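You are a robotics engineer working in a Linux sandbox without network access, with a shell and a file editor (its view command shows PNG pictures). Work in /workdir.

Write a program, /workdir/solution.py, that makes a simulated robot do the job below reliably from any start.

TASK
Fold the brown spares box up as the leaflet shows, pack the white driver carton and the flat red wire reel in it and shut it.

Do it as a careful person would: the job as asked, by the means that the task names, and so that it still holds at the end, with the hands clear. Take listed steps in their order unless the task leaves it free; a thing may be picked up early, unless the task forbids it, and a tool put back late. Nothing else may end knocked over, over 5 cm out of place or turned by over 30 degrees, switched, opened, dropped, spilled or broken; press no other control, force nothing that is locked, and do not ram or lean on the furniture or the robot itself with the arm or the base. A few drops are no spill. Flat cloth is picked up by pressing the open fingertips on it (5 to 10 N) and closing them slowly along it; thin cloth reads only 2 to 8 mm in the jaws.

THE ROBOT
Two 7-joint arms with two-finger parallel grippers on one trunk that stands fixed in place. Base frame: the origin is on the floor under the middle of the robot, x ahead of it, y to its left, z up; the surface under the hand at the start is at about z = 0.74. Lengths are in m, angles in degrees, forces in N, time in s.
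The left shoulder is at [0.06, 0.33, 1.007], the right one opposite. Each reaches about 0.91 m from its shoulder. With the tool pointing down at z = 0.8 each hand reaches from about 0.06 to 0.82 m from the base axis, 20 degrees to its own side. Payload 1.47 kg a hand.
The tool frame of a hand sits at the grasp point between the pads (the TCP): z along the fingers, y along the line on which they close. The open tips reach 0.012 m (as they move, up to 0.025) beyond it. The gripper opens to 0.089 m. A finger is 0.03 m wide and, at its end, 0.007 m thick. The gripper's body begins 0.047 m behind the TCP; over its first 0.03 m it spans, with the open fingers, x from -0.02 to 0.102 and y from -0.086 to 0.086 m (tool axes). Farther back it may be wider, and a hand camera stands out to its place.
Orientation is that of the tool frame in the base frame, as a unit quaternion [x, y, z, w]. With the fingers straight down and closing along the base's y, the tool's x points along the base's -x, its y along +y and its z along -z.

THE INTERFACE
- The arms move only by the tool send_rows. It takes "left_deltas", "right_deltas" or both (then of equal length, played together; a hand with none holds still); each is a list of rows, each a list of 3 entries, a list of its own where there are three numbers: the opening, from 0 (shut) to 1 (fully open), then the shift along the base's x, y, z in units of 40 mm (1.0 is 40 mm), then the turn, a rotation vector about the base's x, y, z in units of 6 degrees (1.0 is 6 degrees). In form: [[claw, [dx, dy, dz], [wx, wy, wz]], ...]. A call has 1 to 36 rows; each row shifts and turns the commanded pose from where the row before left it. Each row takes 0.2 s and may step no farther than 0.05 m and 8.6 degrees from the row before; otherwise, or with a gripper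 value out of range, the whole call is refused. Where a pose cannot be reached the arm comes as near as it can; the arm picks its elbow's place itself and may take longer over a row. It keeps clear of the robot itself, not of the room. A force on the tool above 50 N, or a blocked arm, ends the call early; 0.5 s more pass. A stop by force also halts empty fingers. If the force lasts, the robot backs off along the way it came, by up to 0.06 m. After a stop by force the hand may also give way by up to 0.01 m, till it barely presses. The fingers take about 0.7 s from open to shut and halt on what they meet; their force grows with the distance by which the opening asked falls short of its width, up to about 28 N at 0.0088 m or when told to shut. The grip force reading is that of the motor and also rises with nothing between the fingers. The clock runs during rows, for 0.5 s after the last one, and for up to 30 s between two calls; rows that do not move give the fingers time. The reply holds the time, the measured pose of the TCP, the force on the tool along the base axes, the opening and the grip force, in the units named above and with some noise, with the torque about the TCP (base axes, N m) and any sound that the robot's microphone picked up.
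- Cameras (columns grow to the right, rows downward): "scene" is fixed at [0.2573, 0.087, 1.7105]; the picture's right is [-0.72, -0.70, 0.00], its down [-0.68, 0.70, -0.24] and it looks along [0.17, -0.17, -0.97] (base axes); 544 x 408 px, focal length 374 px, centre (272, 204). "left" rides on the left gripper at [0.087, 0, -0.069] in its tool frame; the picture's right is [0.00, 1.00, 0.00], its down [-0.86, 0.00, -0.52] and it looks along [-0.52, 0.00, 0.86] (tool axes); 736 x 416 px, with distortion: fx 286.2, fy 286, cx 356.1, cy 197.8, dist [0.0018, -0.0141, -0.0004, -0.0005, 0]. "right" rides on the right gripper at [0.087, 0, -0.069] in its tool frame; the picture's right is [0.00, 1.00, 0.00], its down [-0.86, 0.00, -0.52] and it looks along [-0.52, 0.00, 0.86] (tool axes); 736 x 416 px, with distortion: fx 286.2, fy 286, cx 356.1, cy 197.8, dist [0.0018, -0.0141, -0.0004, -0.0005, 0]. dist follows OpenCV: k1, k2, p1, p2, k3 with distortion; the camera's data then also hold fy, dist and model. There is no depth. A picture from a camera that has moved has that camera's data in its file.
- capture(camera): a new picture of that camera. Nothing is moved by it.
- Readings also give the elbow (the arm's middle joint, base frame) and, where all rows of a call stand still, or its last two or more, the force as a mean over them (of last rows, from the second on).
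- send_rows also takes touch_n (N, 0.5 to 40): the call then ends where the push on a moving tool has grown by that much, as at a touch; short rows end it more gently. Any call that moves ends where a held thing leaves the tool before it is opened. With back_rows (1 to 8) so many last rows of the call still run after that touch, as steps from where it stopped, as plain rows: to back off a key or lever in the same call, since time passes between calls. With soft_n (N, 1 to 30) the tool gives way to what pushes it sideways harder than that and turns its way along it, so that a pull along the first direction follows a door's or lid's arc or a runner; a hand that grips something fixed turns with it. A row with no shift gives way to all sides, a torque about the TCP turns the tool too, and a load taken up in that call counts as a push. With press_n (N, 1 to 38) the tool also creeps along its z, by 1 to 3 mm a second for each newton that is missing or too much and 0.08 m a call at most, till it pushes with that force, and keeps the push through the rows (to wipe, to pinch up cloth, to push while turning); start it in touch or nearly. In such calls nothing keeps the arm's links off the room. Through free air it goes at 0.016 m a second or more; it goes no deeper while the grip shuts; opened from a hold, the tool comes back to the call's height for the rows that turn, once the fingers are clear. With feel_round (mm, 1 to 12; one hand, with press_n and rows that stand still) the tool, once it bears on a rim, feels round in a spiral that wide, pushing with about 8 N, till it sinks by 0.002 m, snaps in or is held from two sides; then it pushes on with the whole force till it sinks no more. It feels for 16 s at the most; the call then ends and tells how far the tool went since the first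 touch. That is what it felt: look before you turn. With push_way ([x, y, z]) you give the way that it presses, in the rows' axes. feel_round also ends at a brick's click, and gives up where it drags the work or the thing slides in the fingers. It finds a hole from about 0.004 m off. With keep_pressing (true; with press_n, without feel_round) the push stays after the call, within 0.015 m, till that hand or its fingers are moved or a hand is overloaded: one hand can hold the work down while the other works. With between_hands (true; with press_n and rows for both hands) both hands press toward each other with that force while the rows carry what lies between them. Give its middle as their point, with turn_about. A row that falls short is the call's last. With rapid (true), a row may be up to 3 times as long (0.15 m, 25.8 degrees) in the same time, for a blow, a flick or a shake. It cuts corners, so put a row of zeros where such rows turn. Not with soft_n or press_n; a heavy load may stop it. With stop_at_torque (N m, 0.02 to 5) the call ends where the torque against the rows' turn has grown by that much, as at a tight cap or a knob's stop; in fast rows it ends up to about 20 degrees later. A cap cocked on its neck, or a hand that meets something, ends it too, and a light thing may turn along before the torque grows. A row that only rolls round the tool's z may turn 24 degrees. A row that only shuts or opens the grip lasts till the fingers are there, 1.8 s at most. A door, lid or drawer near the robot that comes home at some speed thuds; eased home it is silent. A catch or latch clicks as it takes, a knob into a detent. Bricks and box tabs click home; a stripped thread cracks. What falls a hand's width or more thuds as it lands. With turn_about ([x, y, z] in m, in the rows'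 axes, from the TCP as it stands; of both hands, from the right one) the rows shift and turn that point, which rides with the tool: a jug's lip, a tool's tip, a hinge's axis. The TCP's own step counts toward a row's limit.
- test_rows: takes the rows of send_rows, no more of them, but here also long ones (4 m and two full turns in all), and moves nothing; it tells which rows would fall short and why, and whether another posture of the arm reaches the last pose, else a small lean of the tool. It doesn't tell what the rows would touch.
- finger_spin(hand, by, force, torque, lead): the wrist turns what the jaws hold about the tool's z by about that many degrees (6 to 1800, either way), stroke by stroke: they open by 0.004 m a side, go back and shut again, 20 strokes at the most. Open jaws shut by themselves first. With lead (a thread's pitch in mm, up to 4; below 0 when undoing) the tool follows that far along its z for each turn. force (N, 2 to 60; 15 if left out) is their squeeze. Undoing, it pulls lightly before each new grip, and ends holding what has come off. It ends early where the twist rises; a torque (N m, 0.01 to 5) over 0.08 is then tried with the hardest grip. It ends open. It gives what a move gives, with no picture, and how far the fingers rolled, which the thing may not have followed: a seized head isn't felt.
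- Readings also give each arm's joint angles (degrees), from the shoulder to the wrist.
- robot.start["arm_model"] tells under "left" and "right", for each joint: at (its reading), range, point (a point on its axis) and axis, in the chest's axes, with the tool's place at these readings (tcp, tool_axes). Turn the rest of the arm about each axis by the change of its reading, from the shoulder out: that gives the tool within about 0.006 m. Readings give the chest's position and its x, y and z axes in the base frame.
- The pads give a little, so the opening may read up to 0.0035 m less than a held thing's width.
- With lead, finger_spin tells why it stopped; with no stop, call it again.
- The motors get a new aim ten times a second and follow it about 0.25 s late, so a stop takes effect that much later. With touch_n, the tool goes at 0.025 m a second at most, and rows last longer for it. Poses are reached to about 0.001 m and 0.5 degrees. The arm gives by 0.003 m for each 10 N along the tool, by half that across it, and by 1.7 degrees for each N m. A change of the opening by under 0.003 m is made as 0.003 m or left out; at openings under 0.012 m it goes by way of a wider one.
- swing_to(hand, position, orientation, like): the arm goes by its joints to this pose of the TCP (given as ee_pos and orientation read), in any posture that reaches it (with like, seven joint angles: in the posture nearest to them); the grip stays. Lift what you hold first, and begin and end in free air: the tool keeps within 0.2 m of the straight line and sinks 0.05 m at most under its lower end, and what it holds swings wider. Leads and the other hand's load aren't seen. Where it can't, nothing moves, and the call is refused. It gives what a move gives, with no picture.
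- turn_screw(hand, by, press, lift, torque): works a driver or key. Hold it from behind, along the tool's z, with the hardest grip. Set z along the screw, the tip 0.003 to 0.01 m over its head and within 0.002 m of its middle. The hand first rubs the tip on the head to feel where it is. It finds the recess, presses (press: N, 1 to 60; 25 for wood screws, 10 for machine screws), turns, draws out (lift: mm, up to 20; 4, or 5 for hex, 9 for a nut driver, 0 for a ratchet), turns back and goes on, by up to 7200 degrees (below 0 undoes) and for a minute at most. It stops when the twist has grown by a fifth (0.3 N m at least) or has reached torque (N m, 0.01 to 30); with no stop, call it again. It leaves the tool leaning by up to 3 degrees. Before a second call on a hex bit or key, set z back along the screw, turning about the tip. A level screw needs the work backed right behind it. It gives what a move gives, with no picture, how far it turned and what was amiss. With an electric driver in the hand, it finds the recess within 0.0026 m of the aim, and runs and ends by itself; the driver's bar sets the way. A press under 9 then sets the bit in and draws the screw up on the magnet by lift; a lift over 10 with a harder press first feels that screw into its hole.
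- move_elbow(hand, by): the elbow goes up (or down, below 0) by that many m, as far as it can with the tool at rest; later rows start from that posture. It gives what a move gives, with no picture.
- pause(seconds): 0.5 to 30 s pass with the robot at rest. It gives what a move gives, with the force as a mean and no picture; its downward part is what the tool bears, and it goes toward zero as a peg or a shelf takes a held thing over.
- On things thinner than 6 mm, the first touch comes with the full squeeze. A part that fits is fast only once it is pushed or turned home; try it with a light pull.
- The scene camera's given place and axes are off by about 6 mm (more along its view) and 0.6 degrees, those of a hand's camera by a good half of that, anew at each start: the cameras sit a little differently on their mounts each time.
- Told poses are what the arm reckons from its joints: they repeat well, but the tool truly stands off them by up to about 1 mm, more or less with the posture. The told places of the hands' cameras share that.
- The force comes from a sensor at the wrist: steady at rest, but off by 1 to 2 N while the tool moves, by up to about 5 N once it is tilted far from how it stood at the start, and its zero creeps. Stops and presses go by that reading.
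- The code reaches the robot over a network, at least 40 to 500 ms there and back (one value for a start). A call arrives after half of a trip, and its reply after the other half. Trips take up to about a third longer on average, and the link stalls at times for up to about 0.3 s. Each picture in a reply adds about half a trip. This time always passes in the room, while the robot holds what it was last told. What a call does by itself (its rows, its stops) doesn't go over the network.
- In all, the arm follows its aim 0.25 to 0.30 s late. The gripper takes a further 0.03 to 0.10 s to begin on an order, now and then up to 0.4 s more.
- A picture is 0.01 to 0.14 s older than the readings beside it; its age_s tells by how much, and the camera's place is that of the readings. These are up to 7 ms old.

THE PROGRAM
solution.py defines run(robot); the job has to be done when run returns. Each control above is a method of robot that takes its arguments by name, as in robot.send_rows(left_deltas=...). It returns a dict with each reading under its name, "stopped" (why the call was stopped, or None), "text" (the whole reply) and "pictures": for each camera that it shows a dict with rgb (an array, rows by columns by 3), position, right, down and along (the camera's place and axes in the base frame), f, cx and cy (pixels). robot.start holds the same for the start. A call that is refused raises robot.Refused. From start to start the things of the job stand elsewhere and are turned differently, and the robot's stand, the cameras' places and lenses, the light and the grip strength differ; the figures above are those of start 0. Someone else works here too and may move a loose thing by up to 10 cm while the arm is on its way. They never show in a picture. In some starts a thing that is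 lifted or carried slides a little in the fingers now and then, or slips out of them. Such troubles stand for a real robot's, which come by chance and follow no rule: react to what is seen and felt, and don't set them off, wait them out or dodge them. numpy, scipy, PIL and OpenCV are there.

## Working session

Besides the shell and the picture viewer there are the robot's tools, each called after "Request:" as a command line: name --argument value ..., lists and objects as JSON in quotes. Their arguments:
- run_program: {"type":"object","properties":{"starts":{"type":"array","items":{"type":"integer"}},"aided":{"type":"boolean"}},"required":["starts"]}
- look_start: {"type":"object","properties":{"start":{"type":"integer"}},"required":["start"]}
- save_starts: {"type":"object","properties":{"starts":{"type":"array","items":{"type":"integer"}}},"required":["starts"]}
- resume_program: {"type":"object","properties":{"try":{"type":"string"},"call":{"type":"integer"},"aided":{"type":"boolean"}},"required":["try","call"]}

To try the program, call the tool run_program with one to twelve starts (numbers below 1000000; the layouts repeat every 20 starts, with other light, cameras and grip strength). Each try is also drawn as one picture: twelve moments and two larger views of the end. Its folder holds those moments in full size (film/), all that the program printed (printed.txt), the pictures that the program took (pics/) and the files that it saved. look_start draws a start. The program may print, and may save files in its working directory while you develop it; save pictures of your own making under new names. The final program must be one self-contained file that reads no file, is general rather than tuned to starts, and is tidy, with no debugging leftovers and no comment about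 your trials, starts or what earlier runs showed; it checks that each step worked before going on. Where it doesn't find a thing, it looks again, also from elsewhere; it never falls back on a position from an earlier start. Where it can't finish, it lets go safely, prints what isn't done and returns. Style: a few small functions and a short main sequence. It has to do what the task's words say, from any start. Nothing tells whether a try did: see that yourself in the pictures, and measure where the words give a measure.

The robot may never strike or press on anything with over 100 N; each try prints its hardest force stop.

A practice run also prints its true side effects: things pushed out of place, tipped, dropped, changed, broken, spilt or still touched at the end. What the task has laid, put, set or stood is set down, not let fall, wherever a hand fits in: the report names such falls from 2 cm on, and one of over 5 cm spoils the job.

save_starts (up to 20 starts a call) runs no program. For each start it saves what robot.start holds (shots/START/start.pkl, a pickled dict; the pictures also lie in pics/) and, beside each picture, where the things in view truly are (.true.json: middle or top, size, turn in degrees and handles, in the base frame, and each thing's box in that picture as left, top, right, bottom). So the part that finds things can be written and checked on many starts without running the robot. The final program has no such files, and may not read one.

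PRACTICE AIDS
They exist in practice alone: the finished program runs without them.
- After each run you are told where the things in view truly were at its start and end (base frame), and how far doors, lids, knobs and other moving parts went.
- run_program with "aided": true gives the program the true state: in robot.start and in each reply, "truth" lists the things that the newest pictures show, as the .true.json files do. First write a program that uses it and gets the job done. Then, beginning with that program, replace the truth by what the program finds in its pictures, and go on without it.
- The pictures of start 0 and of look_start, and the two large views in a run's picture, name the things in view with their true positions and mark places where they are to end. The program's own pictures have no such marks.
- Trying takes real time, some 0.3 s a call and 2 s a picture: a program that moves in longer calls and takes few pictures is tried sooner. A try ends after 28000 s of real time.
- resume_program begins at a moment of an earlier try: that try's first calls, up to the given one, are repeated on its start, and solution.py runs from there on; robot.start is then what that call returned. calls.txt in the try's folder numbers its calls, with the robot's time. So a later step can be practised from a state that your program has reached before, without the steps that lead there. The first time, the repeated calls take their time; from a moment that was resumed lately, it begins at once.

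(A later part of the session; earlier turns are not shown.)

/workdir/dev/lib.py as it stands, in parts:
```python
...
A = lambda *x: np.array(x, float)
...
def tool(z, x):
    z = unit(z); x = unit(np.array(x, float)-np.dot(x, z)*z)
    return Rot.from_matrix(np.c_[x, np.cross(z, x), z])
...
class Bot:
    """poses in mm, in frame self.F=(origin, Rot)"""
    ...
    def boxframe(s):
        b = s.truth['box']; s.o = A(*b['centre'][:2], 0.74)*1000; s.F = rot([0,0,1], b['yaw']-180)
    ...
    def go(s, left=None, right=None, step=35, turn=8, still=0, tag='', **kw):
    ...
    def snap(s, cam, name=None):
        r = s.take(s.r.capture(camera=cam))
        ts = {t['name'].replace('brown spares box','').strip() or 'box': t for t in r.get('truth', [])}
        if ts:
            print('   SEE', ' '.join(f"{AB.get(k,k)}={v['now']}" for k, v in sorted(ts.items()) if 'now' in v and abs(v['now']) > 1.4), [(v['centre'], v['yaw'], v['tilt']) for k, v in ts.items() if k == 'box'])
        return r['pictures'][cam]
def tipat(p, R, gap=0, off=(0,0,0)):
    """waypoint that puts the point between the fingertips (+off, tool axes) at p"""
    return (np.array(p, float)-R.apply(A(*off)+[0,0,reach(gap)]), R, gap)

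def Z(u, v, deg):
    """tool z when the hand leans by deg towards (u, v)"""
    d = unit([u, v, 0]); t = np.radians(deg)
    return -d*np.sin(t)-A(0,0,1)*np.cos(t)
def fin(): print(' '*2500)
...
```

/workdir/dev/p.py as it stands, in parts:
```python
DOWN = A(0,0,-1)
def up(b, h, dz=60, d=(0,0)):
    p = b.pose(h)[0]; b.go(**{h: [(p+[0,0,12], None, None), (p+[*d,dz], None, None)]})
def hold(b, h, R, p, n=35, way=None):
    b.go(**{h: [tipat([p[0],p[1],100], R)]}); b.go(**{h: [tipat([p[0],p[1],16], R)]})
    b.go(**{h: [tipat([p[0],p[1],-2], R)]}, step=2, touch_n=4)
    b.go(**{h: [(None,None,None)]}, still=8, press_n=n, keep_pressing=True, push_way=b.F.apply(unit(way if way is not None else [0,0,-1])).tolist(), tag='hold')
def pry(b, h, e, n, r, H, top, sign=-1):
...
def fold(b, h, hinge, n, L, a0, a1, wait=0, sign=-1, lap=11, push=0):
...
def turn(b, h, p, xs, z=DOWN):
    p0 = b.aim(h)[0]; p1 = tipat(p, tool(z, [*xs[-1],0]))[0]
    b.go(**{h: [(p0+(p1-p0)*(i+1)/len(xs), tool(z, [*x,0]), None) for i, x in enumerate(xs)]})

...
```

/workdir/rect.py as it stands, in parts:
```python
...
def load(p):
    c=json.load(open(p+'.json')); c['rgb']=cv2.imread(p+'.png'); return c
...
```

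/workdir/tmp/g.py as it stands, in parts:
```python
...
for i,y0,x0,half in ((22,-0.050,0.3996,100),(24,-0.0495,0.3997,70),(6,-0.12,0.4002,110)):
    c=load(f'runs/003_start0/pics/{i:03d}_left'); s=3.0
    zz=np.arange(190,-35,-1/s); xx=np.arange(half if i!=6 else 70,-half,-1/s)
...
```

View /workdir/tmp/m.png

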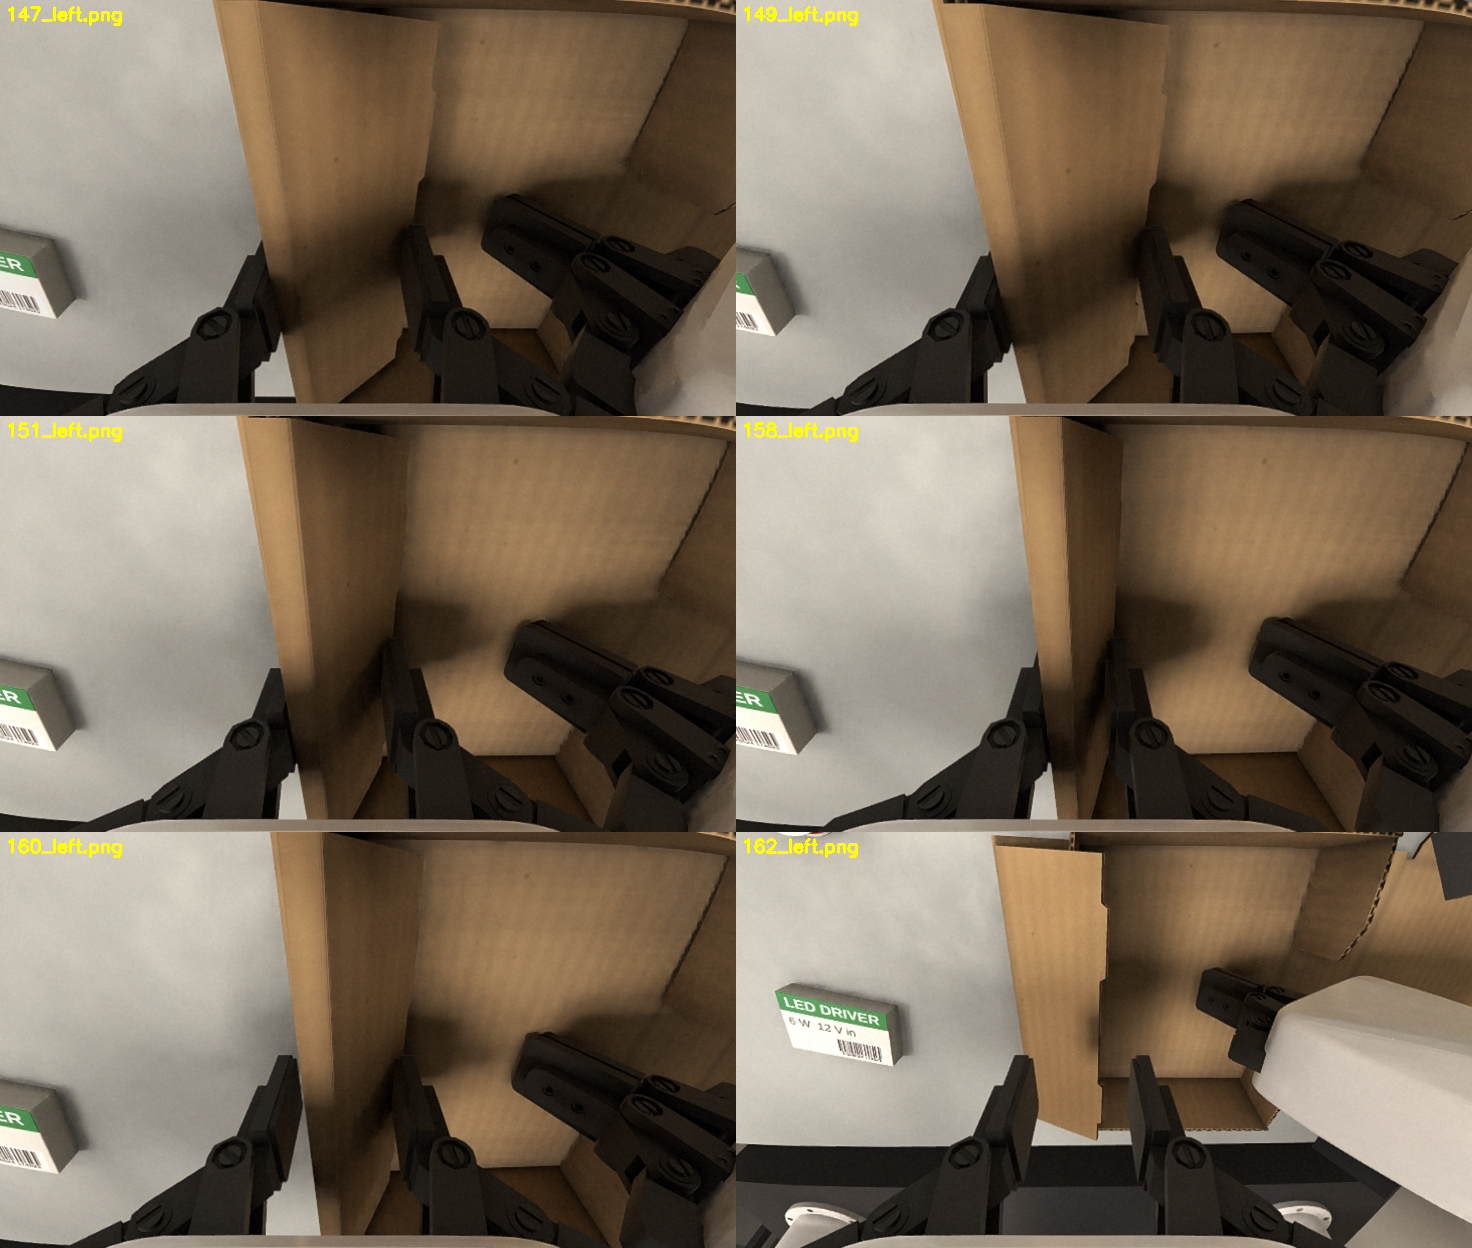

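```bash
cd /workdir; cat > dev/e15.py <<'E'
def run(robot):
    b = Bot(robot); b.snap('left'); b.boxframe(); h = 'left'
    def F2(v, z, lean, g, gg=None):
        w = tipat([0,v,z], tool(Z(0,1,lean), [1,0,0]), g, (0,-g/2,0))
        return (w[0], w[1], g if gg is None else gg)
    b.go(left=[F2(79,13,0,28), F2(79,10,0,25)], step=2, still=2, tag='a'); b.snap(h)
    b.go(left=[F2(79,9,0,21,0)], step=2, still=4, tag='shut'); b.snap(h); print(b.st['left_gripper_force'])
    b.go(left=[F2(79,9,5,17,0)], step=2, turn=2, still=3, tag='roll'); b.snap(h)
    b.go(left=[F2(79,9,10,14,0)], step=2, turn=2, still=3, tag='roll'); b.snap(h)
    b.go(left=[F2(79,9,10,10,0)], step=2, turn=2, still=3, tag='push'); b.snap(h)
    b.go(left=[F2(79,9,0,10,0)], step=2, turn=2, still=3, tag='back'); b.snap(h)
    b.go(left=[(None,None,24)], still=3); b.snap(h)
    fin()
E
./mk p e15
```

```text
(no output)
```

Request:
resume_program --try "027_start0" --call 123 --aided true

```text
start 0: the program ran to its end; ended at 316 s after 15 calls; force stops 0; side effects: spares box is still touched; picture: runs/028_start0/film.png
truly, at the start (base frame, m): brown spares box middle [0.463, -0.128, 0.741], turned 169.0 degrees; white driver carton middle [0.403, 0.142, 0.748], turned -105.0 degrees; brown spares box inside top [0.462, -0.13, 0.743], turned 169.0 degrees; flat red wire reel middle [0.507, 0.115, 0.748], turned -106.0 degrees; blue workshop t-shirt middle [0.628, 0.308, 0.784], its own corners (two of the hem, then the upper outer ends) [[0.722, 0.316, 0.744], [0.618, 0.289, 0.742], [0.708, 0.437, 0.752], [0.697, 0.248, 0.741]], the middle of its top edge [0.517, 0.34, 0.744], 12% lying open; brown spares box inner wall middle [0.495, 0.034, 0.741], turned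 to -0.0 degrees (shut 90.0, open 0.0); brown spares box wall top middle [0.489, 0.005, 0.741], turned to -0.0 degrees (shut 90.0, open 0.0); brown spares box back wall middle [0.443, -0.23, 0.741], turned to -0.0 degrees (shut 90.0, open 0.0); brown spares box right back ear middle [0.326, -0.206, 0.741], turned to 0.0 degrees (shut 90.0, open 0.0); brown spares box lid middle [0.423, -0.327, 0.741], turned to 0.0 degrees (shut 90.0, open 0.0); brown spares box front wall middle [0.483, -0.026, 0.741], turned to -0.0 degrees (shut 90.0, open 0.0); brown spares box right lid wing middle [0.317, -0.31, 0.741], turned to 0.0 degrees (shut 90.0, open 0.0); brown spares box right front ear middle [0.366, -0.004, 0.741], turned to -0.0 degrees (shut 90.0, open 0.0); brown spares box right side middle [0.346, -0.105, 0.741], turned to -0.0 degrees (shut 90.0, open 0.0); brown spares box left back ear middle [0.56, -0.252, 0.741], turned to 0.0 degrees (shut 90.0, open 0.0); brown spares box left lid wing middle [0.529, -0.352, 0.741], turned to 0.0 degrees (shut 90.0, open 0.0)
truly, at the end (base frame, m): brown spares box middle [0.432, -0.124, 0.741], turned 179.0 degrees; white driver carton middle [0.403, 0.142, 0.748], turned -105.0 degrees; brown spares box inside top [0.432, -0.125, 0.743], turned 179.0 degrees; flat red wire reel middle [0.558, 0.105, 0.748], turned -103.0 degrees; brown spares box inner wall middle [0.433, -0.054, 0.771], turned to 100.4 degrees (shut 90.0, open 0.0); brown spares box front wall middle [0.433, -0.047, 0.769], turned to 89.6 degrees (shut 90.0, open 0.0); brown spares box wall top middle [0.433, -0.05, 0.797], turned to 78.7 degrees (shut 90.0, open 0.0); brown spares box left front ear middle [0.496, -0.051, 0.77], turned to 89.6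 degrees (shut 90.0, open 0.0); brown spares box back wall middle [0.43, -0.228, 0.742], turned to 0.2 degrees (shut 90.0, open 0.0); brown spares box right back ear middle [0.367, -0.196, 0.77], turned to 88.2 degrees (shut 90.0, open 0.0); brown spares box left back ear middle [0.493, -0.198, 0.77], turned to 89.1 degrees (shut 90.0, open 0.0); brown spares box right side middle [0.34, -0.122, 0.769], turned to 88.6 degrees (shut 90.0, open 0.0); brown spares box left side middle [0.524, -0.125, 0.769], turned to 88.6 degrees (shut 90.0, open 0.0); brown spares box lid middle [0.428, -0.327, 0.742], turned to -0.2 degrees (shut 90.0, open 0.0); brown spares box right lid wing middle [0.32, -0.328, 0.742], turned to 0.0 degrees (shut 90.0, open 0.0); brown spares box left lid wing middle [0.536, -0.332, 0.742], turned to 0.0 degrees (shut 90.0, open 0.0)
truly, parts that move: brown spares box inner wall turns from 90 (shut) to 0 (open) degrees: -0 at the start, -0 to 105.4 on the way, 100.4 at the end; brown spares box wall top turns from 90 (shut) to 0 (open) degrees: -0 at the start, -0 to 97.4 on the way, 78.7 at the end; brown spares box back wall turns from 90 (shut) to 0 (open) degrees: -0 at the start, -0 to 0.2 on the way, 0.2 at the end; brown spares box right back ear turns from 90 (shut) to 0 (open) degrees: 0 at the start, 0 to 88.2 on the way, 88.2 at the end; brown spares box lid turns from 90 (shut) to 0 (open) degrees: 0 at the start, -0.2 to 0 on the way, -0.2 at the end; brown spares box front wall turns from 90 (shut) to 0 (open) degrees: -0 at the start, -0 to 91 on the way, 89.6 at the end; brown spares box right lid wing turns from 90 (shut) to 0 (open) degrees: 0 at the start, 0 to 0 on the way, 0 at the end; brown spares box right front ear turns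 from 90 (shut) to 0 (open) degrees: -0 at the start, -0 to 105.2 on the way, 89.6 at the end
```

```bash
cd /workdir; ./last 40 200
```

```text
runs/028_start0
   SEE FW=89.1 IW=52.8 Efb=89.2 Eff=89.6 Sf=90.0 Enb=88.2 Enf=89.6 Sn=90.0 WT=97.2 [([0.432, -0.124, 0.741], 179.0, 0)]
[298.6] a | l tip[ 0.6 66.6 13.9] F[2.2 3.2 6.7] g26.5 q[40,28,6,112,-5,39,48]
   SEE FW=89.4 IW=60.3 Efb=89.2 Eff=89.6 Sf=90.0 Enb=88.2 Enf=89.6 Sn=90.0 WT=97.4 [([0.432, -0.124, 0.741], 179.0, 0)]
[301.2] shut | l tip[ 0.5 68.3 13.5] F[1.2 4.8 9.3] g22.8 q[40,28,6,113,-4,38,48]
   SEE FW=88.9 IW=71.8 Efb=89.2 Eff=89.5 Sf=89.2 Enb=88.2 Enf=89.5 Sn=89.2 WT=90.8 [([0.432, -0.124, 0.741], 179.0, 0)]
25.7
[303.8] roll | l tip[ 0.6 70.7 14.1] F[1.2 4.6 9.1] g18.0 q[36,26,9,117,-1,33,44]
   SEE FW=89.0 IW=92.0 Efb=89.2 Eff=89.5 Sf=88.6 Enb=88.2 Enf=89.5 Sn=88.5 WT=77.4 [([0.432, -0.124, 0.741], 179.0, 0)]
[306.4] roll | l tip[ 0.7 72.1 14.1] F[3.5 0.7 7.1] g15.0 q[33,25,11,120,3,29,39]
   SEE FW=89.3 IW=102.1 Efb=89.2 Eff=89.6 Sf=88.3 Enb=88.2 Enf=89.6 Sn=88.3 WT=71.2 [([0.432, -0.124, 0.741], 179.0, 0)]
[308.9] push | l tip[ 0.6 72.1 14.1] F[ 2.7 -1.7  8. ] g15.3 q[32,25,12,120,4,29,39]
   SEE FW=89.3 IW=101.5 Efb=89.2 Eff=89.6 Sf=88.3 Enb=88.2 Enf=89.6 Sn=88.3 WT=71.8 [([0.432, -0.124, 0.741], 179.0, 0)]
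[312.2] back | l tip[ 0.5 72.9 13.2] F[0.7 3.2 8.6] g13.6 q[40,28,6,114,-5,38,48]
   SEE FW=89.6 IW=105.4 Efb=89.2 Eff=89.6 Sf=88.3 Enb=88.2 Enf=89.6 Sn=88.3 WT=70.0 [([0.432, -0.124, 0.741], 179.0, 0)]
   SEE FW=89.6 IW=100.6 Efb=89.2 Eff=89.6 Sf=88.6 Enb=88.2 Enf=89.6 Sn=88.6 WT=78.5 [([0.432, -0.124, 0.741], 179.0, 0)]
```

```bash
cd /workdir; ls tmp | head -60; cat rect.py; python3 - <<'E'
import json,glob
t=json.load(open('shots/0/pics/000_scene.true.json'))
print(type(t), len(t))
for x in (t if isinstance(t,list) else t.get('things',t)):
    if 'wing' in str(x) or 'flap' in str(x) or 'lid' in str(x): print(x)
E
```

```text
a.png
b.png
g.py
lay.py
m.png
m0.png
m1.png
r20.png
r22.png
r25.png
t.py
import json,numpy as np,cv2
def load(p):
    c=json.load(open(p+'.json')); c['rgb']=cv2.imread(p+'.png'); return c
def project(c,P):
    Q=(P-np.array(c['position']))@np.array([c['right'],c['down'],c['along']]).T
    x,y=Q[...,0]/Q[...,2],Q[...,1]/Q[...,2]
    if 'dist' in c:
        k1,k2,p1,p2,k3=c['dist']; r=x*x+y*y; g=1+k1*r+k2*r*r+k3*r**3
        x,y=x*g+2*p1*x*y+p2*(r+2*x*x),y*g+p1*(r+2*y*y)+2*p2*x*y
    return np.stack([c['f']*x+c['cx'],c.get('fy',c['f'])*y+c['cy']],-1)
if __name__=='__main__':
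    a=np.radians(-11.1); c0=np.array([0.463,-0.128])
    s=3
    vv=np.arange(220,-360,-1/s); uu=np.arange(170,-170,-1/s)
    V,U=np.meshgrid(vv,uu)
    P=np.stack([c0[0]+(U*np.cos(a)-V*np.sin(a))/1000,c0[1]+(U*np.sin(a)+V*np.cos(a))/1000,0*U+0.743],-1)
    for i in (20,22,25):
        c=load(f'runs/002_start0/pics/{i:03d}_right')
        m=project(c,P).astype(np.float32)-0.5
        im=cv2.remap(c['rgb'],m[...,0],m[...,1],cv2.INTER_CUBIC)
        for v in range(200,-360,-20):
            x=int((220-v)*s); 
            cv2.putText(im,str(v),(x-12,15),0,0.4,(255,0,0),1)
            for u in range(160,-170,-20):
                y=int((170-u)*s); cv2.circle(im,(x,y),1,(255,0,0),-1)
        for u in range(160,-170,-20):
            y=int((170-u)*s);cv2.putText(im,str(u),(0,y+4),0,0.4,(255,0,0),1)
        cv2.imwrite(f'tmp/r{i}.png',im)
<class 'dict'> 2
{'name': 'brown spares box lid', 'centre': [0.423, -0.327, 0.741], 'moves': 'turns', 'axis': [-0.98, 0.19, 0.0], 'pivot': [0.437, -0.257, 0.741], 'now': 0.0, 'shut_open': [90.0, 0.0], 'box': [296, 121, 374, 185]}
{'name': 'brown spares box right lid wing', 'centre': [0.317, -0.31, 0.741], 'handles': [[0.297, -0.319, 0.741]], 'moves': 'turns', 'axis': [0.19, 0.98, 0.0], 'pivot': [0.338, -0.311, 0.741], 'now': 0.0, 'shut_open': [90.0, 0.0], 'box': [334, 159, 377, 189]}
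{'name': 'brown spares box left lid wing', 'centre': [0.529, -0.352, 0.741], 'handles': [[0.544, -0.368, 0.741]], 'moves': 'turns', 'axis': [-0.19, -0.98, 0.0], 'pivot': [0.509, -0.344, 0.741], 'now': 0.0, 'shut_open': [90.0, 0.0], 'box': [295, 102, 322, 135]}
```

View /workdir/tmp/r22.png

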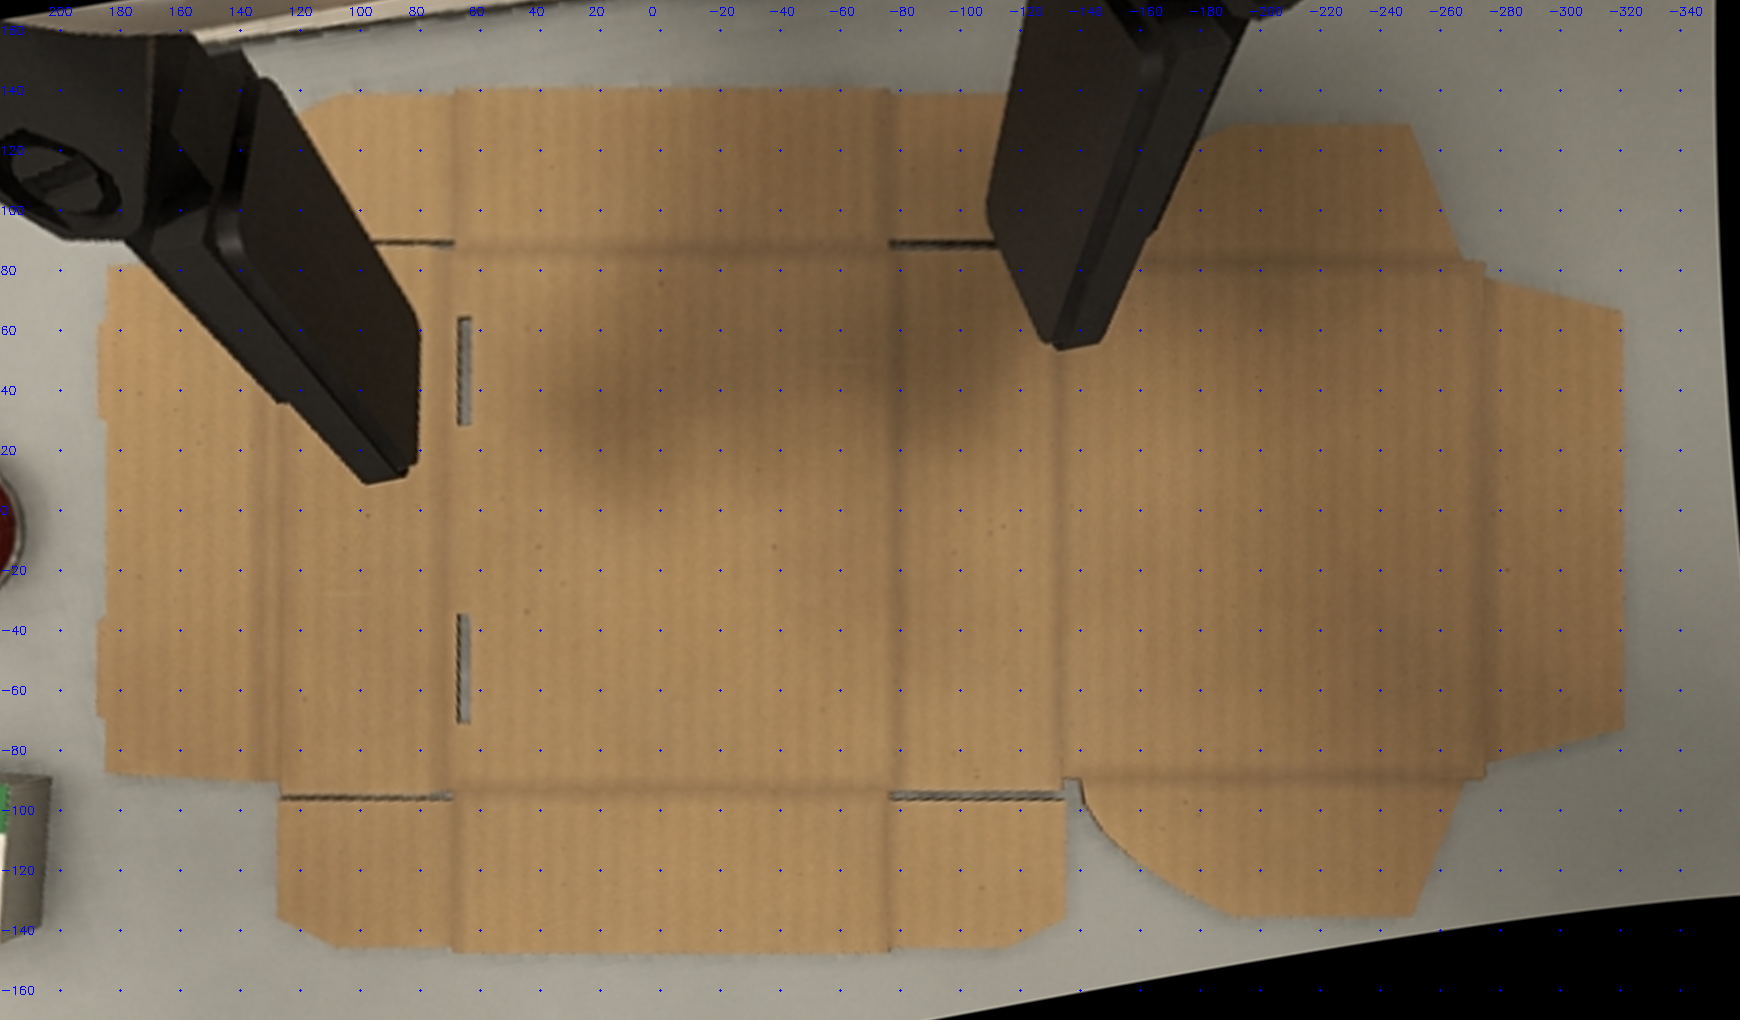

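```bash
cd /workdir; ls runs/002_start0/pics/*.png | tr '\n' ' ' | sed 's#runs/002_start0/pics/##g'; echo; ls runs/003_start0/pics/*.png | tr '\n' ' '| sed 's#runs/003_start0/pics/##g'; python3 - <<'E'
import cv2,glob,numpy as np
fs=sorted(glob.glob('runs/002_start0/pics/*.png'))
ims=[cv2.resize(cv2.imread(f),(245,139)) for f in fs]
for im,f in zip(ims,fs): cv2.putText(im,f.split('/')[-1],(3,12),0,0.4,(0,255,255),1)
while len(ims)%5: ims.append(ims[0]*0)
cv2.imwrite('tmp/m.png',np.vstack([np.hstack(ims[i:i+5]) for i in range(0,len(ims),5)]))
E
```

```text
000_left.png 000_right.png 000_scene.png 003_right.png 006_right.png 008_right.png 011_right.png 013_right.png 016_right.png 020_right.png 022_right.png 025_right.png 
000_left.png 000_right.png 000_scene.png 004_left.png 006_left.png 010_left.png 013_left.png 017_left.png 019_left.png 022_left.png 024_left.png 
```

View /workdir/tmp/m.png

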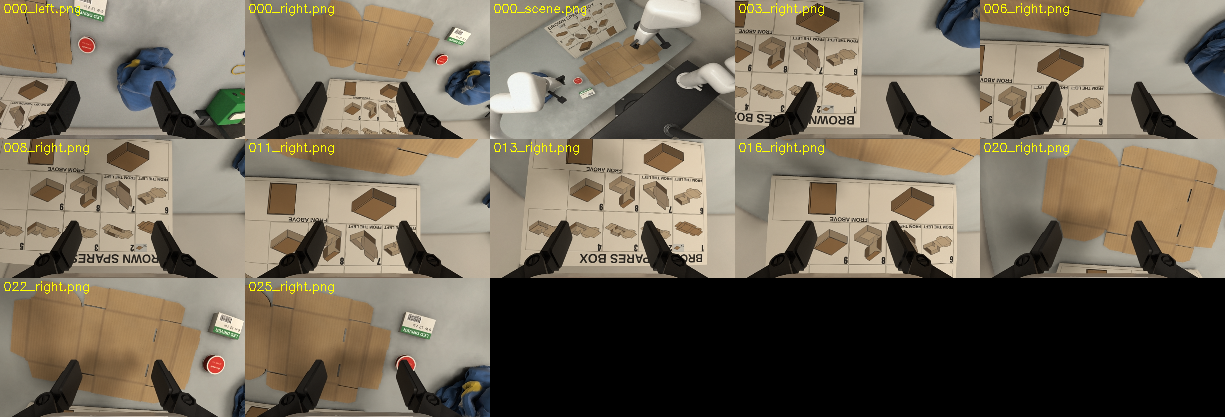

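```bash
cd /workdir; python3 - <<'E'
import cv2,numpy as np
a=cv2.imread('runs/002_start0/pics/008_right.png')[::-1,::-1]
a=a[60:400,200:620]
cv2.imwrite('tmp/m.png',cv2.resize(a,None,fx=3,fy=3,interpolation=cv2.INTER_CUBIC))
E
```

```text
(no output)
```

View /workdir/tmp/m.png

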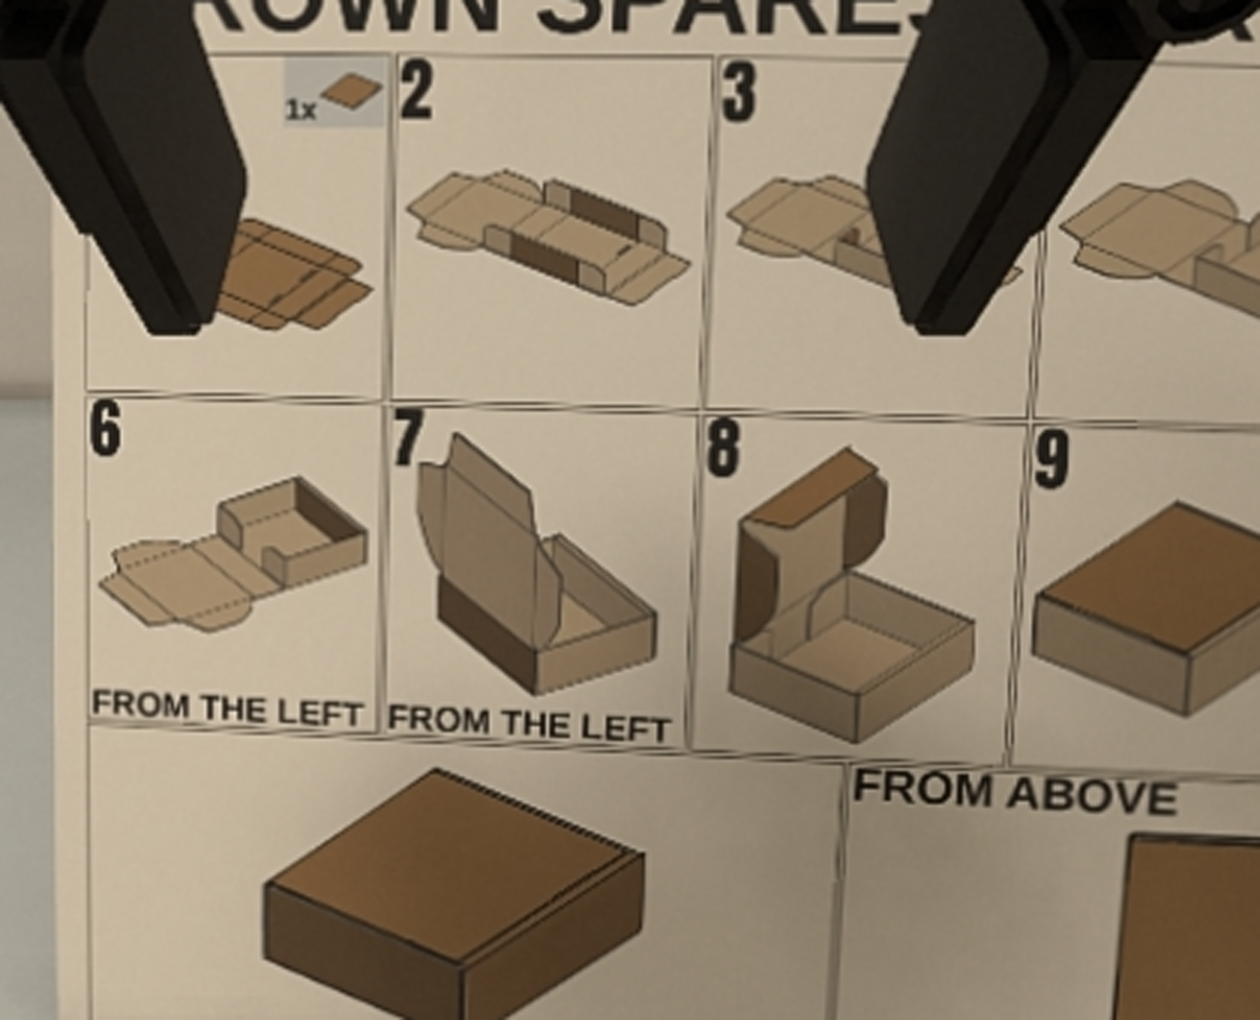

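```bash
cd /workdir; cat > dev/e16.py <<'E'
def run(robot):
    b = Bot(robot); b.snap('left'); b.boxframe(); h = 'right'
    R = tool(DOWN, [1,0,0])
    b.go(left=[tipat([0,73,20], R, 24)]); b.go(left=[tipat([0,73,20], R, 10)[:2]+(0,)], still=4, tag='pinch')
    up(b, h, 130, (0,-120))
    b.o = A(425,-50,740); b.F = Rot.identity()
    b.go(left=[tipat([0,73,20], R, 10)[:2]+(0,)], step=10, turn=3, still=2); b.snap('left')
    turn(b, h, [0,-330,100], [(1,1),(0,1)])
    b.snap(h)
    pry(b, h, (0,-321), (0,-1), 46, 12, 55)
    fold(b, h, (0,-275), (0,-1), 46, 20, 120, 0)
    b.go(right=[tipat([0,-285,100], R, 60)]); b.go(right=[tipat([0,-285,18], R, 60)])
    b.go(right=[tipat([0,-275,18], R, 0)], step=4, still=4, tag='pinch')
    at = lambda a, r=198: tipat([0,-76.5-r*np.cos(np.radians(a)),18+r*np.sin(np.radians(a))], R, 0)
    for a in (30,60,90):
        b.go(right=[at(t) for t in np.arange(a-24,a+1,6)], still=2, tag=f'up{a}'); b.snap(h)
    b.snap('scene')
    b.go(right=[at(t) for t in np.arange(84,-1,-6)], still=2, tag='down'); b.snap(h)
    b.go(left=[(None,None,30)], still=3); b.snap('left'); up(b, 'left', 100); b.snap('left')
    hold(b, 'left', tool(Z(0,1,20), [1,0,0]), [0,-165], 35)
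    b.go(right=[(None,None,60)], still=3); up(b, h, 90); b.snap(h); b.snap('scene')
    fin()
E
./mk p e16
```

```text
(no output)
```

Request:
resume_program --try "028_start0" --call 138 --aided true

```text
start 0: the program ran to its end; ended at 394 s after 44 calls; force stops 0; side effects: spares box lid is still touched; picture: runs/029_start0/film.png
truly, at the start (base frame, m): brown spares box middle [0.463, -0.128, 0.741], turned 169.0 degrees; white driver carton middle [0.403, 0.142, 0.748], turned -105.0 degrees; brown spares box inside top [0.462, -0.13, 0.743], turned 169.0 degrees; flat red wire reel middle [0.507, 0.115, 0.748], turned -106.0 degrees; blue workshop t-shirt middle [0.628, 0.308, 0.784], its own corners (two of the hem, then the upper outer ends) [[0.722, 0.316, 0.744], [0.618, 0.289, 0.742], [0.708, 0.437, 0.752], [0.697, 0.248, 0.741]], the middle of its top edge [0.517, 0.34, 0.744], 12% lying open; brown spares box inner wall middle [0.495, 0.034, 0.741], turned to -0.0 degrees (shut 90.0, open 0.0); brown spares box wall top middle [0.489, 0.005, 0.741], turned to -0.0 degrees (shut 90.0, open 0.0); brown spares box back wall middle [0.443, -0.23, 0.741], turned to -0.0 degrees (shut 90.0, open 0.0); brown spares box right back ear middle [0.326, -0.206, 0.741], turned to 0.0 degrees (shut 90.0, open 0.0); brown spares box lid middle [0.423, -0.327, 0.741], turned to 0.0 degrees (shut 90.0, open 0.0); brown spares box front wall middle [0.483, -0.026, 0.741], turned to -0.0 degrees (shut 90.0, open 0.0); brown spares box right lid wing middle [0.317, -0.31, 0.741], turned to 0.0 degrees (shut 90.0, open 0.0); brown spares box right front ear middle [0.366, -0.004, 0.741], turned to -0.0 degrees (shut 90.0, open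 0.0); brown spares box right side middle [0.346, -0.105, 0.741], turned to -0.0 degrees (shut 90.0, open 0.0); brown spares box left back ear middle [0.56, -0.252, 0.741], turned to 0.0 degrees (shut 90.0, open 0.0); brown spares box left lid wing middle [0.529, -0.352, 0.741], turned to 0.0 degrees (shut 90.0, open 0.0)
truly, at the end (base frame, m): brown spares box middle [0.429, -0.053, 0.746], turned 180.0 degrees; white driver carton middle [0.403, 0.142, 0.748], turned -105.0 degrees; brown spares box inside top [0.429, -0.055, 0.747], turned 180.0 degrees; flat red wire reel middle [0.558, 0.105, 0.748], turned -103.0 degrees; brown spares box lid middle [0.428, -0.256, 0.741], turned to 0.1 degrees (shut 90.0, open 0.0); brown spares box back wall middle [0.428, -0.157, 0.741], turned to 3.2 degrees (shut 90.0, open 0.0); brown spares box right back ear middle [0.366, -0.128, 0.77], turned to 88.2 degrees (shut 90.0, open 0.0); brown spares box left back ear middle [0.491, -0.128, 0.77], turned to 89.0 degrees (shut 90.0, open 0.0); brown spares box lid flap middle [0.428, -0.344, 0.758], turned to 45.2 degrees (shut 90.0, open 0.0); brown spares box right lid wing middle [0.32, -0.259, 0.742], turned to 0.4 degrees (shut 90.0, open 0.0); brown spares box left lid wing middle [0.536, -0.26, 0.742], turned to 0.3 degrees (shut 90.0, open 0.0); brown spares box right side middle [0.337, -0.054, 0.774], turned to 88.8 degrees (shut 90.0, open 0.0); brown spares box left side middle [0.521, -0.055, 0.774], turned to 88.8 degrees (shut 90.0, open 0.0); brown spares box inner wall middle [0.429, 0.015, 0.779], turned to 98.7 degrees (shut 90.0, open 0.0); brown spares box wall top middle [0.429, 0.017, 0.806], turned to 80.5 degrees (shut 90.0, open 0.0); brown spares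 box front wall middle [0.429, 0.022, 0.778], turned to 89.6 degrees (shut 90.0, open 0.0)
truly, parts that move: brown spares box inner wall turns from 90 (shut) to 0 (open) degrees: -0 at the start, -0 to 105.4 on the way, 98.7 at the end; brown spares box wall top turns from 90 (shut) to 0 (open) degrees: -0 at the start, -0 to 97.4 on the way, 80.5 at the end; brown spares box back wall turns from 90 (shut) to 0 (open) degrees: -0 at the start, -0.5 to 83 on the way, 3.2 at the end; brown spares box right back ear turns from 90 (shut) to 0 (open) degrees: 0 at the start, 0 to 89.1 on the way, 88.2 at the end; brown spares box lid turns from 90 (shut) to 0 (open) degrees: 0 at the start, -0.5 to 14.1 on the way, 0.1 at the end; brown spares box front wall turns from 90 (shut) to 0 (open) degrees: -0 at the start, -0 to 90.4 on the way, 89.6 at the end; brown spares box right lid wing turns from 90 (shut) to 0 (open) degrees: 0 at the start, 0 to 0.4 on the way, 0.4 at the end; brown spares box right front ear turns from 90 (shut) to 0 (open) degrees: -0 at the start, -0 to 89.6 on the way, 89.6 at the end
```

```bash
cd /workdir; ./last 40 230 | sed -E 's/(Efb|Eff|Enb|Enf|Sf|Sn)=[0-9.]+ //g'
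```

```text
runs/029_start0
   SEE FW=89.6 IW=100.3 WT=78.8 [([0.432, -0.124, 0.741], 179.0, 0)]
[319.0] pinch | l tip[-1.7 75.2 16.3] F[-2.9  1.7  0.2] g9.2 q[39,27,6,113,-4,40,48] <<heard: click, click
   SEE FW=89.7 IW=100.2 WT=80.2 [([0.428, -0.051, 0.745], 180.0, 1)]
   SEE FW=89.7 IW=100.2 WT=80.2 [([0.428, -0.051, 0.745], 180.0, 1)]
[336.4] bite | r tip[   0.7 -329.6    0.9] F[ 0.3 -7.9 -0.3] g0.0 q[4,6,-11,150,1,24,-97]
[340.0] lift | r tip[   0.9 -322.7   39.6] F[ -0.2 -15.    2. ] g0.0 q[4,-1,-10,150,-2,31,-94]
   SEE FW=90.4 IW=100.2 LID=10.5 FL=5.7 WT=80.2 [([0.428, -0.042, 0.742], 180.0, 1)]
   SEE FW=89.7 IW=100.2 LID=5.8 FL=3.2 WT=80.2 [([0.428, -0.05, 0.744], 180.0, 1)]
[347.5] folded | r tip[   6.5 -270.4   46. ] F[-2.9  3.8 24.5] g0.0 q[8,-2,-7,150,2,32,-91]
   SEE FW=89.7 IW=100.2 FL=107.0 WT=80.2 [([0.43, -0.047, 0.743], -179.0, 1)]
[351.3] free | r tip[   0.9 -319.6  101.7] F[-0.  -0.1 -0.3] g0.0 q[4,-11,-10,146,-2,44,-95]
   SEE FW=89.7 IW=100.2 FL=51.6 WT=80.2 [([0.428, -0.051, 0.745], 180.0, 1)]
[358.8] pinch | r tip[   0.4 -274.7   18.4] F[ 0.4 -0.3  1.7] g3.1 q[-2,2,3,151,0,27,0]
[361.1] up30 | r tip[  -0.5 -248.   117.1] F[ 0.2 -2.4  0.6] g3.1 q[0,-13,5,146,2,47,4]
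   SEE FW=90.0 IW=100.1 LID=14.1 FL=57.5 WT=80.3 [([0.428, -0.05, 0.745], 180.0, 0)]
[364.1] up60 | r tip[  -0.3 -175.7  189.3] F[-0.2 -2.1  1.4] g2.7 q[4,-17,11,136,4,61,13]
   SEE FW=89.6 IW=100.1 LID=13.3 FL=27.2 WT=80.3 [([0.428, -0.05, 0.744], 180.0, 1)]
[366.9] up90 | r tip[ -0.4 -75.9 216.5] F[-0.9 -0.6  2.2] g2.7 q[9,-11,19,126,4,65,26]
   SEE BW=83.0 FW=89.6 IW=100.1 LID=11.1 FL=-3.0 WT=80.3 [([0.428, -0.05, 0.743], 180.0, 1)]
   SEE BW=83.0 FW=89.6 IW=100.1 LID=11.1 FL=-3.0 WT=80.3 [([0.428, -0.05, 0.743], 180.0, 1)]
[372.3] down | r tip[   0.3 -274.5   18.6] F[-0.1 -1.4  0.8] g2.7 q[-2,2,2,151,0,27,0]
   SEE FW=89.6 IW=100.1 FL=90.1 WT=80.3 [([0.427, -0.051, 0.744], 180.0, 1)]
   SEE FW=89.6 IW=98.7 FL=89.6 WT=80.4 [([0.427, -0.05, 0.744], 180.0, 2)]
   SEE BW=2.5 FW=89.6 IW=98.7 FL=89.6 WT=80.4 [([0.426, -0.05, 0.744], 180.0, 2)]
[387.5] hold | l tip[   1.  -166.9    2.3] F[-8.9 12.5 27.5] g0.0 q[41,42,15,100,8,23,43]
   SEE BW=3.2 FW=89.6 IW=98.7 FL=45.2 WT=80.5 [([0.429, -0.053, 0.746], 180.0, 3)]
   SEE BW=3.2 FW=89.6 IW=98.7 FL=45.2 WT=80.5 [([0.429, -0.053, 0.746], 180.0, 3)]
```

```bash
cd /workdir; tail -3 runs/029_start0/calls.txt; cat > dev/e17.py <<'E'
def run(robot):
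    b = Bot(robot); b.snap('right'); b.boxframe(); h = 'right'
    b.go(right=[tipat([-160,-225,110], tool(DOWN,[1,0,0]))])
    pry(b, h, (-134.5,-222), (-1,0), 47.5, 12, 50)
    fold(b, h, (-87,-222), (-1,0), 47.5, 20, 158, 0)
    turn(b, h, [0,-290,130], [(1,1),(0,1)])
    turn(b, h, [160,-225,110], [(-1,1),(-1,0)])
    pry(b, h, (134.5,-222), (1,0), 47.5, 12, 50)
    fold(b, h, (87,-222), (1,0), 47.5, 20, 158, 0)
    b.snap('scene')
    fin()
E
./mk p e17
```

```text
180 392.8 s send_rows
181 393.2 s capture
182 393.7 s capture
```

Request:
resume_program --try "029_start0" --call 182 --aided true

```text
start 0: the program ran to its end; ended at 452 s after 29 calls; force stops 0; side effects: spares box lid is still touched; picture: runs/030_start0/film.png
truly, at the start (base frame, m): brown spares box middle [0.463, -0.128, 0.741], turned 169.0 degrees; white driver carton middle [0.403, 0.142, 0.748], turned -105.0 degrees; brown spares box inside top [0.462, -0.13, 0.743], turned 169.0 degrees; flat red wire reel middle [0.507, 0.115, 0.748], turned -106.0 degrees; blue workshop t-shirt middle [0.628, 0.308, 0.784], its own corners (two of the hem, then the upper outer ends) [[0.722, 0.316, 0.744], [0.618, 0.289, 0.742], [0.708, 0.437, 0.752], [0.697, 0.248, 0.741]], the middle of its top edge [0.517, 0.34, 0.744], 12% lying open; brown spares box inner wall middle [0.495, 0.034, 0.741], turned to -0.0 degrees (shut 90.0, open 0.0); brown spares box wall top middle [0.489, 0.005, 0.741], turned to -0.0 degrees (shut 90.0, open 0.0); brown spares box back wall middle [0.443, -0.23, 0.741], turned to -0.0 degrees (shut 90.0, open 0.0); brown spares box right back ear middle [0.326, -0.206, 0.741], turned to 0.0 degrees (shut 90.0, open 0.0); brown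 spares box lid middle [0.423, -0.327, 0.741], turned to 0.0 degrees (shut 90.0, open 0.0); brown spares box front wall middle [0.483, -0.026, 0.741], turned to -0.0 degrees (shut 90.0, open 0.0); brown spares box right lid wing middle [0.317, -0.31, 0.741], turned to 0.0 degrees (shut 90.0, open 0.0); brown spares box right front ear middle [0.366, -0.004, 0.741], turned to -0.0 degrees (shut 90.0, open 0.0); brown spares box right side middle [0.346, -0.105, 0.741], turned to -0.0 degrees (shut 90.0, open 0.0); brown spares box left back ear middle [0.56, -0.252, 0.741], turned to 0.0 degrees (shut 90.0, open 0.0); brown spares box left lid wing middle [0.529, -0.352, 0.741], turned to 0.0 degrees (shut 90.0, open 0.0)
truly, at the end (base frame, m): brown spares box middle [0.431, -0.056, 0.746], turned -180.0 degrees; white driver carton middle [0.403, 0.142, 0.748], turned -105.0 degrees; brown spares box inside top [0.431, -0.057, 0.748], turned -180.0 degrees; flat red wire reel middle [0.558, 0.105, 0.748], turned -103.0 degrees; brown spares box lid middle [0.432, -0.259, 0.741], turned to 0.1 degrees (shut 90.0, open 0.0); brown spares box back wall middle [0.432, -0.16, 0.741], turned to 3.5 degrees (shut 90.0, open 0.0); brown spares box right lid wing middle [0.342, -0.262, 0.762], turned to 83.4 degrees (shut 90.0, open 0.0); brown spares box right back ear middle [0.369, -0.132, 0.77], turned to 88.2 degrees (shut 90.0, open 0.0); brown spares box left lid wing middle [0.52, -0.262, 0.762], turned to 85.9 degrees (shut 90.0, open 0.0); brown spares box left back ear middle [0.494, -0.131, 0.77], turned to 89.0 degrees (shut 90.0, open 0.0); brown spares box lid flap middle [0.432, -0.346, 0.758], turned to 45.2 degrees (shut 90.0, open 0.0); brown spares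 box right side middle [0.339, -0.058, 0.774], turned to 88.7 degrees (shut 90.0, open 0.0); box leaflet middle [0.733, -0.211, 0.873], turned -94.0 degrees; brown spares box left side middle [0.523, -0.057, 0.774], turned to 88.7 degrees (shut 90.0, open 0.0); brown spares box inner wall middle [0.431, 0.012, 0.78], turned to 98.6 degrees (shut 90.0, open 0.0); brown spares box wall top middle [0.431, 0.014, 0.806], turned to 80.5 degrees (shut 90.0, open 0.0)
truly, parts that move: brown spares box inner wall turns from 90 (shut) to 0 (open) degrees: -0 at the start, -0 to 100.6 on the way, 98.6 at the end; brown spares box wall top turns from 90 (shut) to 0 (open) degrees: -0 at the start, -0 to 80.5 on the way, 80.5 at the end; brown spares box back wall turns from 90 (shut) to 0 (open) degrees: -0 at the start, -0.5 to 83 on the way, 3.5 at the end; brown spares box right back ear turns from 90 (shut) to 0 (open) degrees: 0 at the start, 0 to 89.1 on the way, 88.2 at the end; brown spares box lid turns from 90 (shut) to 0 (open) degrees: 0 at the start, -0.5 to 14.1 on the way, 0.1 at the end; brown spares box front wall turns from 90 (shut) to 0 (open) degrees: -0 at the start, -0 to 90.4 on the way, 89.6 at the end; brown spares box right lid wing turns from 90 (shut) to 0 (open) degrees: 0 at the start, 0 to 154.6 on the way, 83.4 at the end; brown spares box right front ear turns from 90 (shut) to 0 (open) degrees: -0 at the start, -0 to -0 on the way, -0 at the end
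```

```bash
cd /workdir; ./last 40 260 | sed -E 's/(Efb|Eff|Enb|Enf|Sf|Sn|FW|IW|WT)=[0-9.]+ //g'
```

```text
runs/030_start0
   SEE BW=3.2 FL=45.2 [([0.429, -0.053, 0.746], 180.0, 3)]
[403.2] bite | r tip[-148.6 -222.4    0.3] F[-10.   -0.1   5.9] g0.0 q[6,-19,11,177,9,23,8]
[406.7] lift | r tip[-130.6 -223.1   35.3] F[-7.3 -3.2  2.5] g0.0 q[5,-26,10,173,7,33,8]
   SEE BW=3.5 FL=45.2 Wn=50.0 [([0.431, -0.055, 0.746], -180.0, 4)]
   SEE BW=3.5 FL=45.2 Wn=22.1 [([0.431, -0.055, 0.746], -180.0, 4)]
[415.6] folded | r tip[ -68.4 -222.1   17.8] F[-1.7 -0.4  2.3] g0.0 q[1,-8,10,162,4,25,8]
   SEE BW=3.5 FL=45.2 Wn=154.6 [([0.431, -0.055, 0.746], -180.0, 4)]
[420.1] free | r tip[-132.  -221.9  101.6] F[-0.1  0.2 -0.5] g0.0 q[6,-41,8,169,7,52,7]
   SEE BW=3.5 FL=45.2 Wn=83.4 [([0.431, -0.055, 0.746], -180.0, 4)]
[433.9] bite | r tip[ 151.5 -222.7    4.1] F[10.4 -0.3 -0.9] g0.0 q[2,27,4,117,-4,35,-172]
[437.4] lift | r tip[ 130.6 -223.    40.6] F[ 5.6 -0.4  2.6] g0.0 q[1,20,5,121,-3,39,-172]
   SEE BW=3.5 Wf=58.0 FL=45.2 Wn=83.4 [([0.431, -0.055, 0.746], -180.0, 4)]
   SEE BW=3.5 Wf=27.3 FL=45.2 Wn=83.4 [([0.431, -0.055, 0.746], -180.0, 4)]
[446.6] folded | r tip[  69.7 -221.6   17.2] F[2.3 0.6 1.5] g0.0 q[0,14,7,135,-3,31,-171]
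   SEE BW=3.5 Wf=158.6 FL=45.2 Wn=83.4 [([0.431, -0.056, 0.746], -180.0, 4)]
[451.1] free | r tip[ 132.3 -221.5  101. ] F[ 0.  -0.  -0.4] g0.0 q[-1,14,8,118,-2,49,-172]
   SEE BW=3.5 Wf=85.9 FL=45.2 Wn=83.4 [([0.431, -0.056, 0.746], -180.0, 4)]
   SEE BW=3.5 Wf=85.9 FL=45.2 Wn=83.4 [([0.431, -0.056, 0.746], -180.0, 4)]
```

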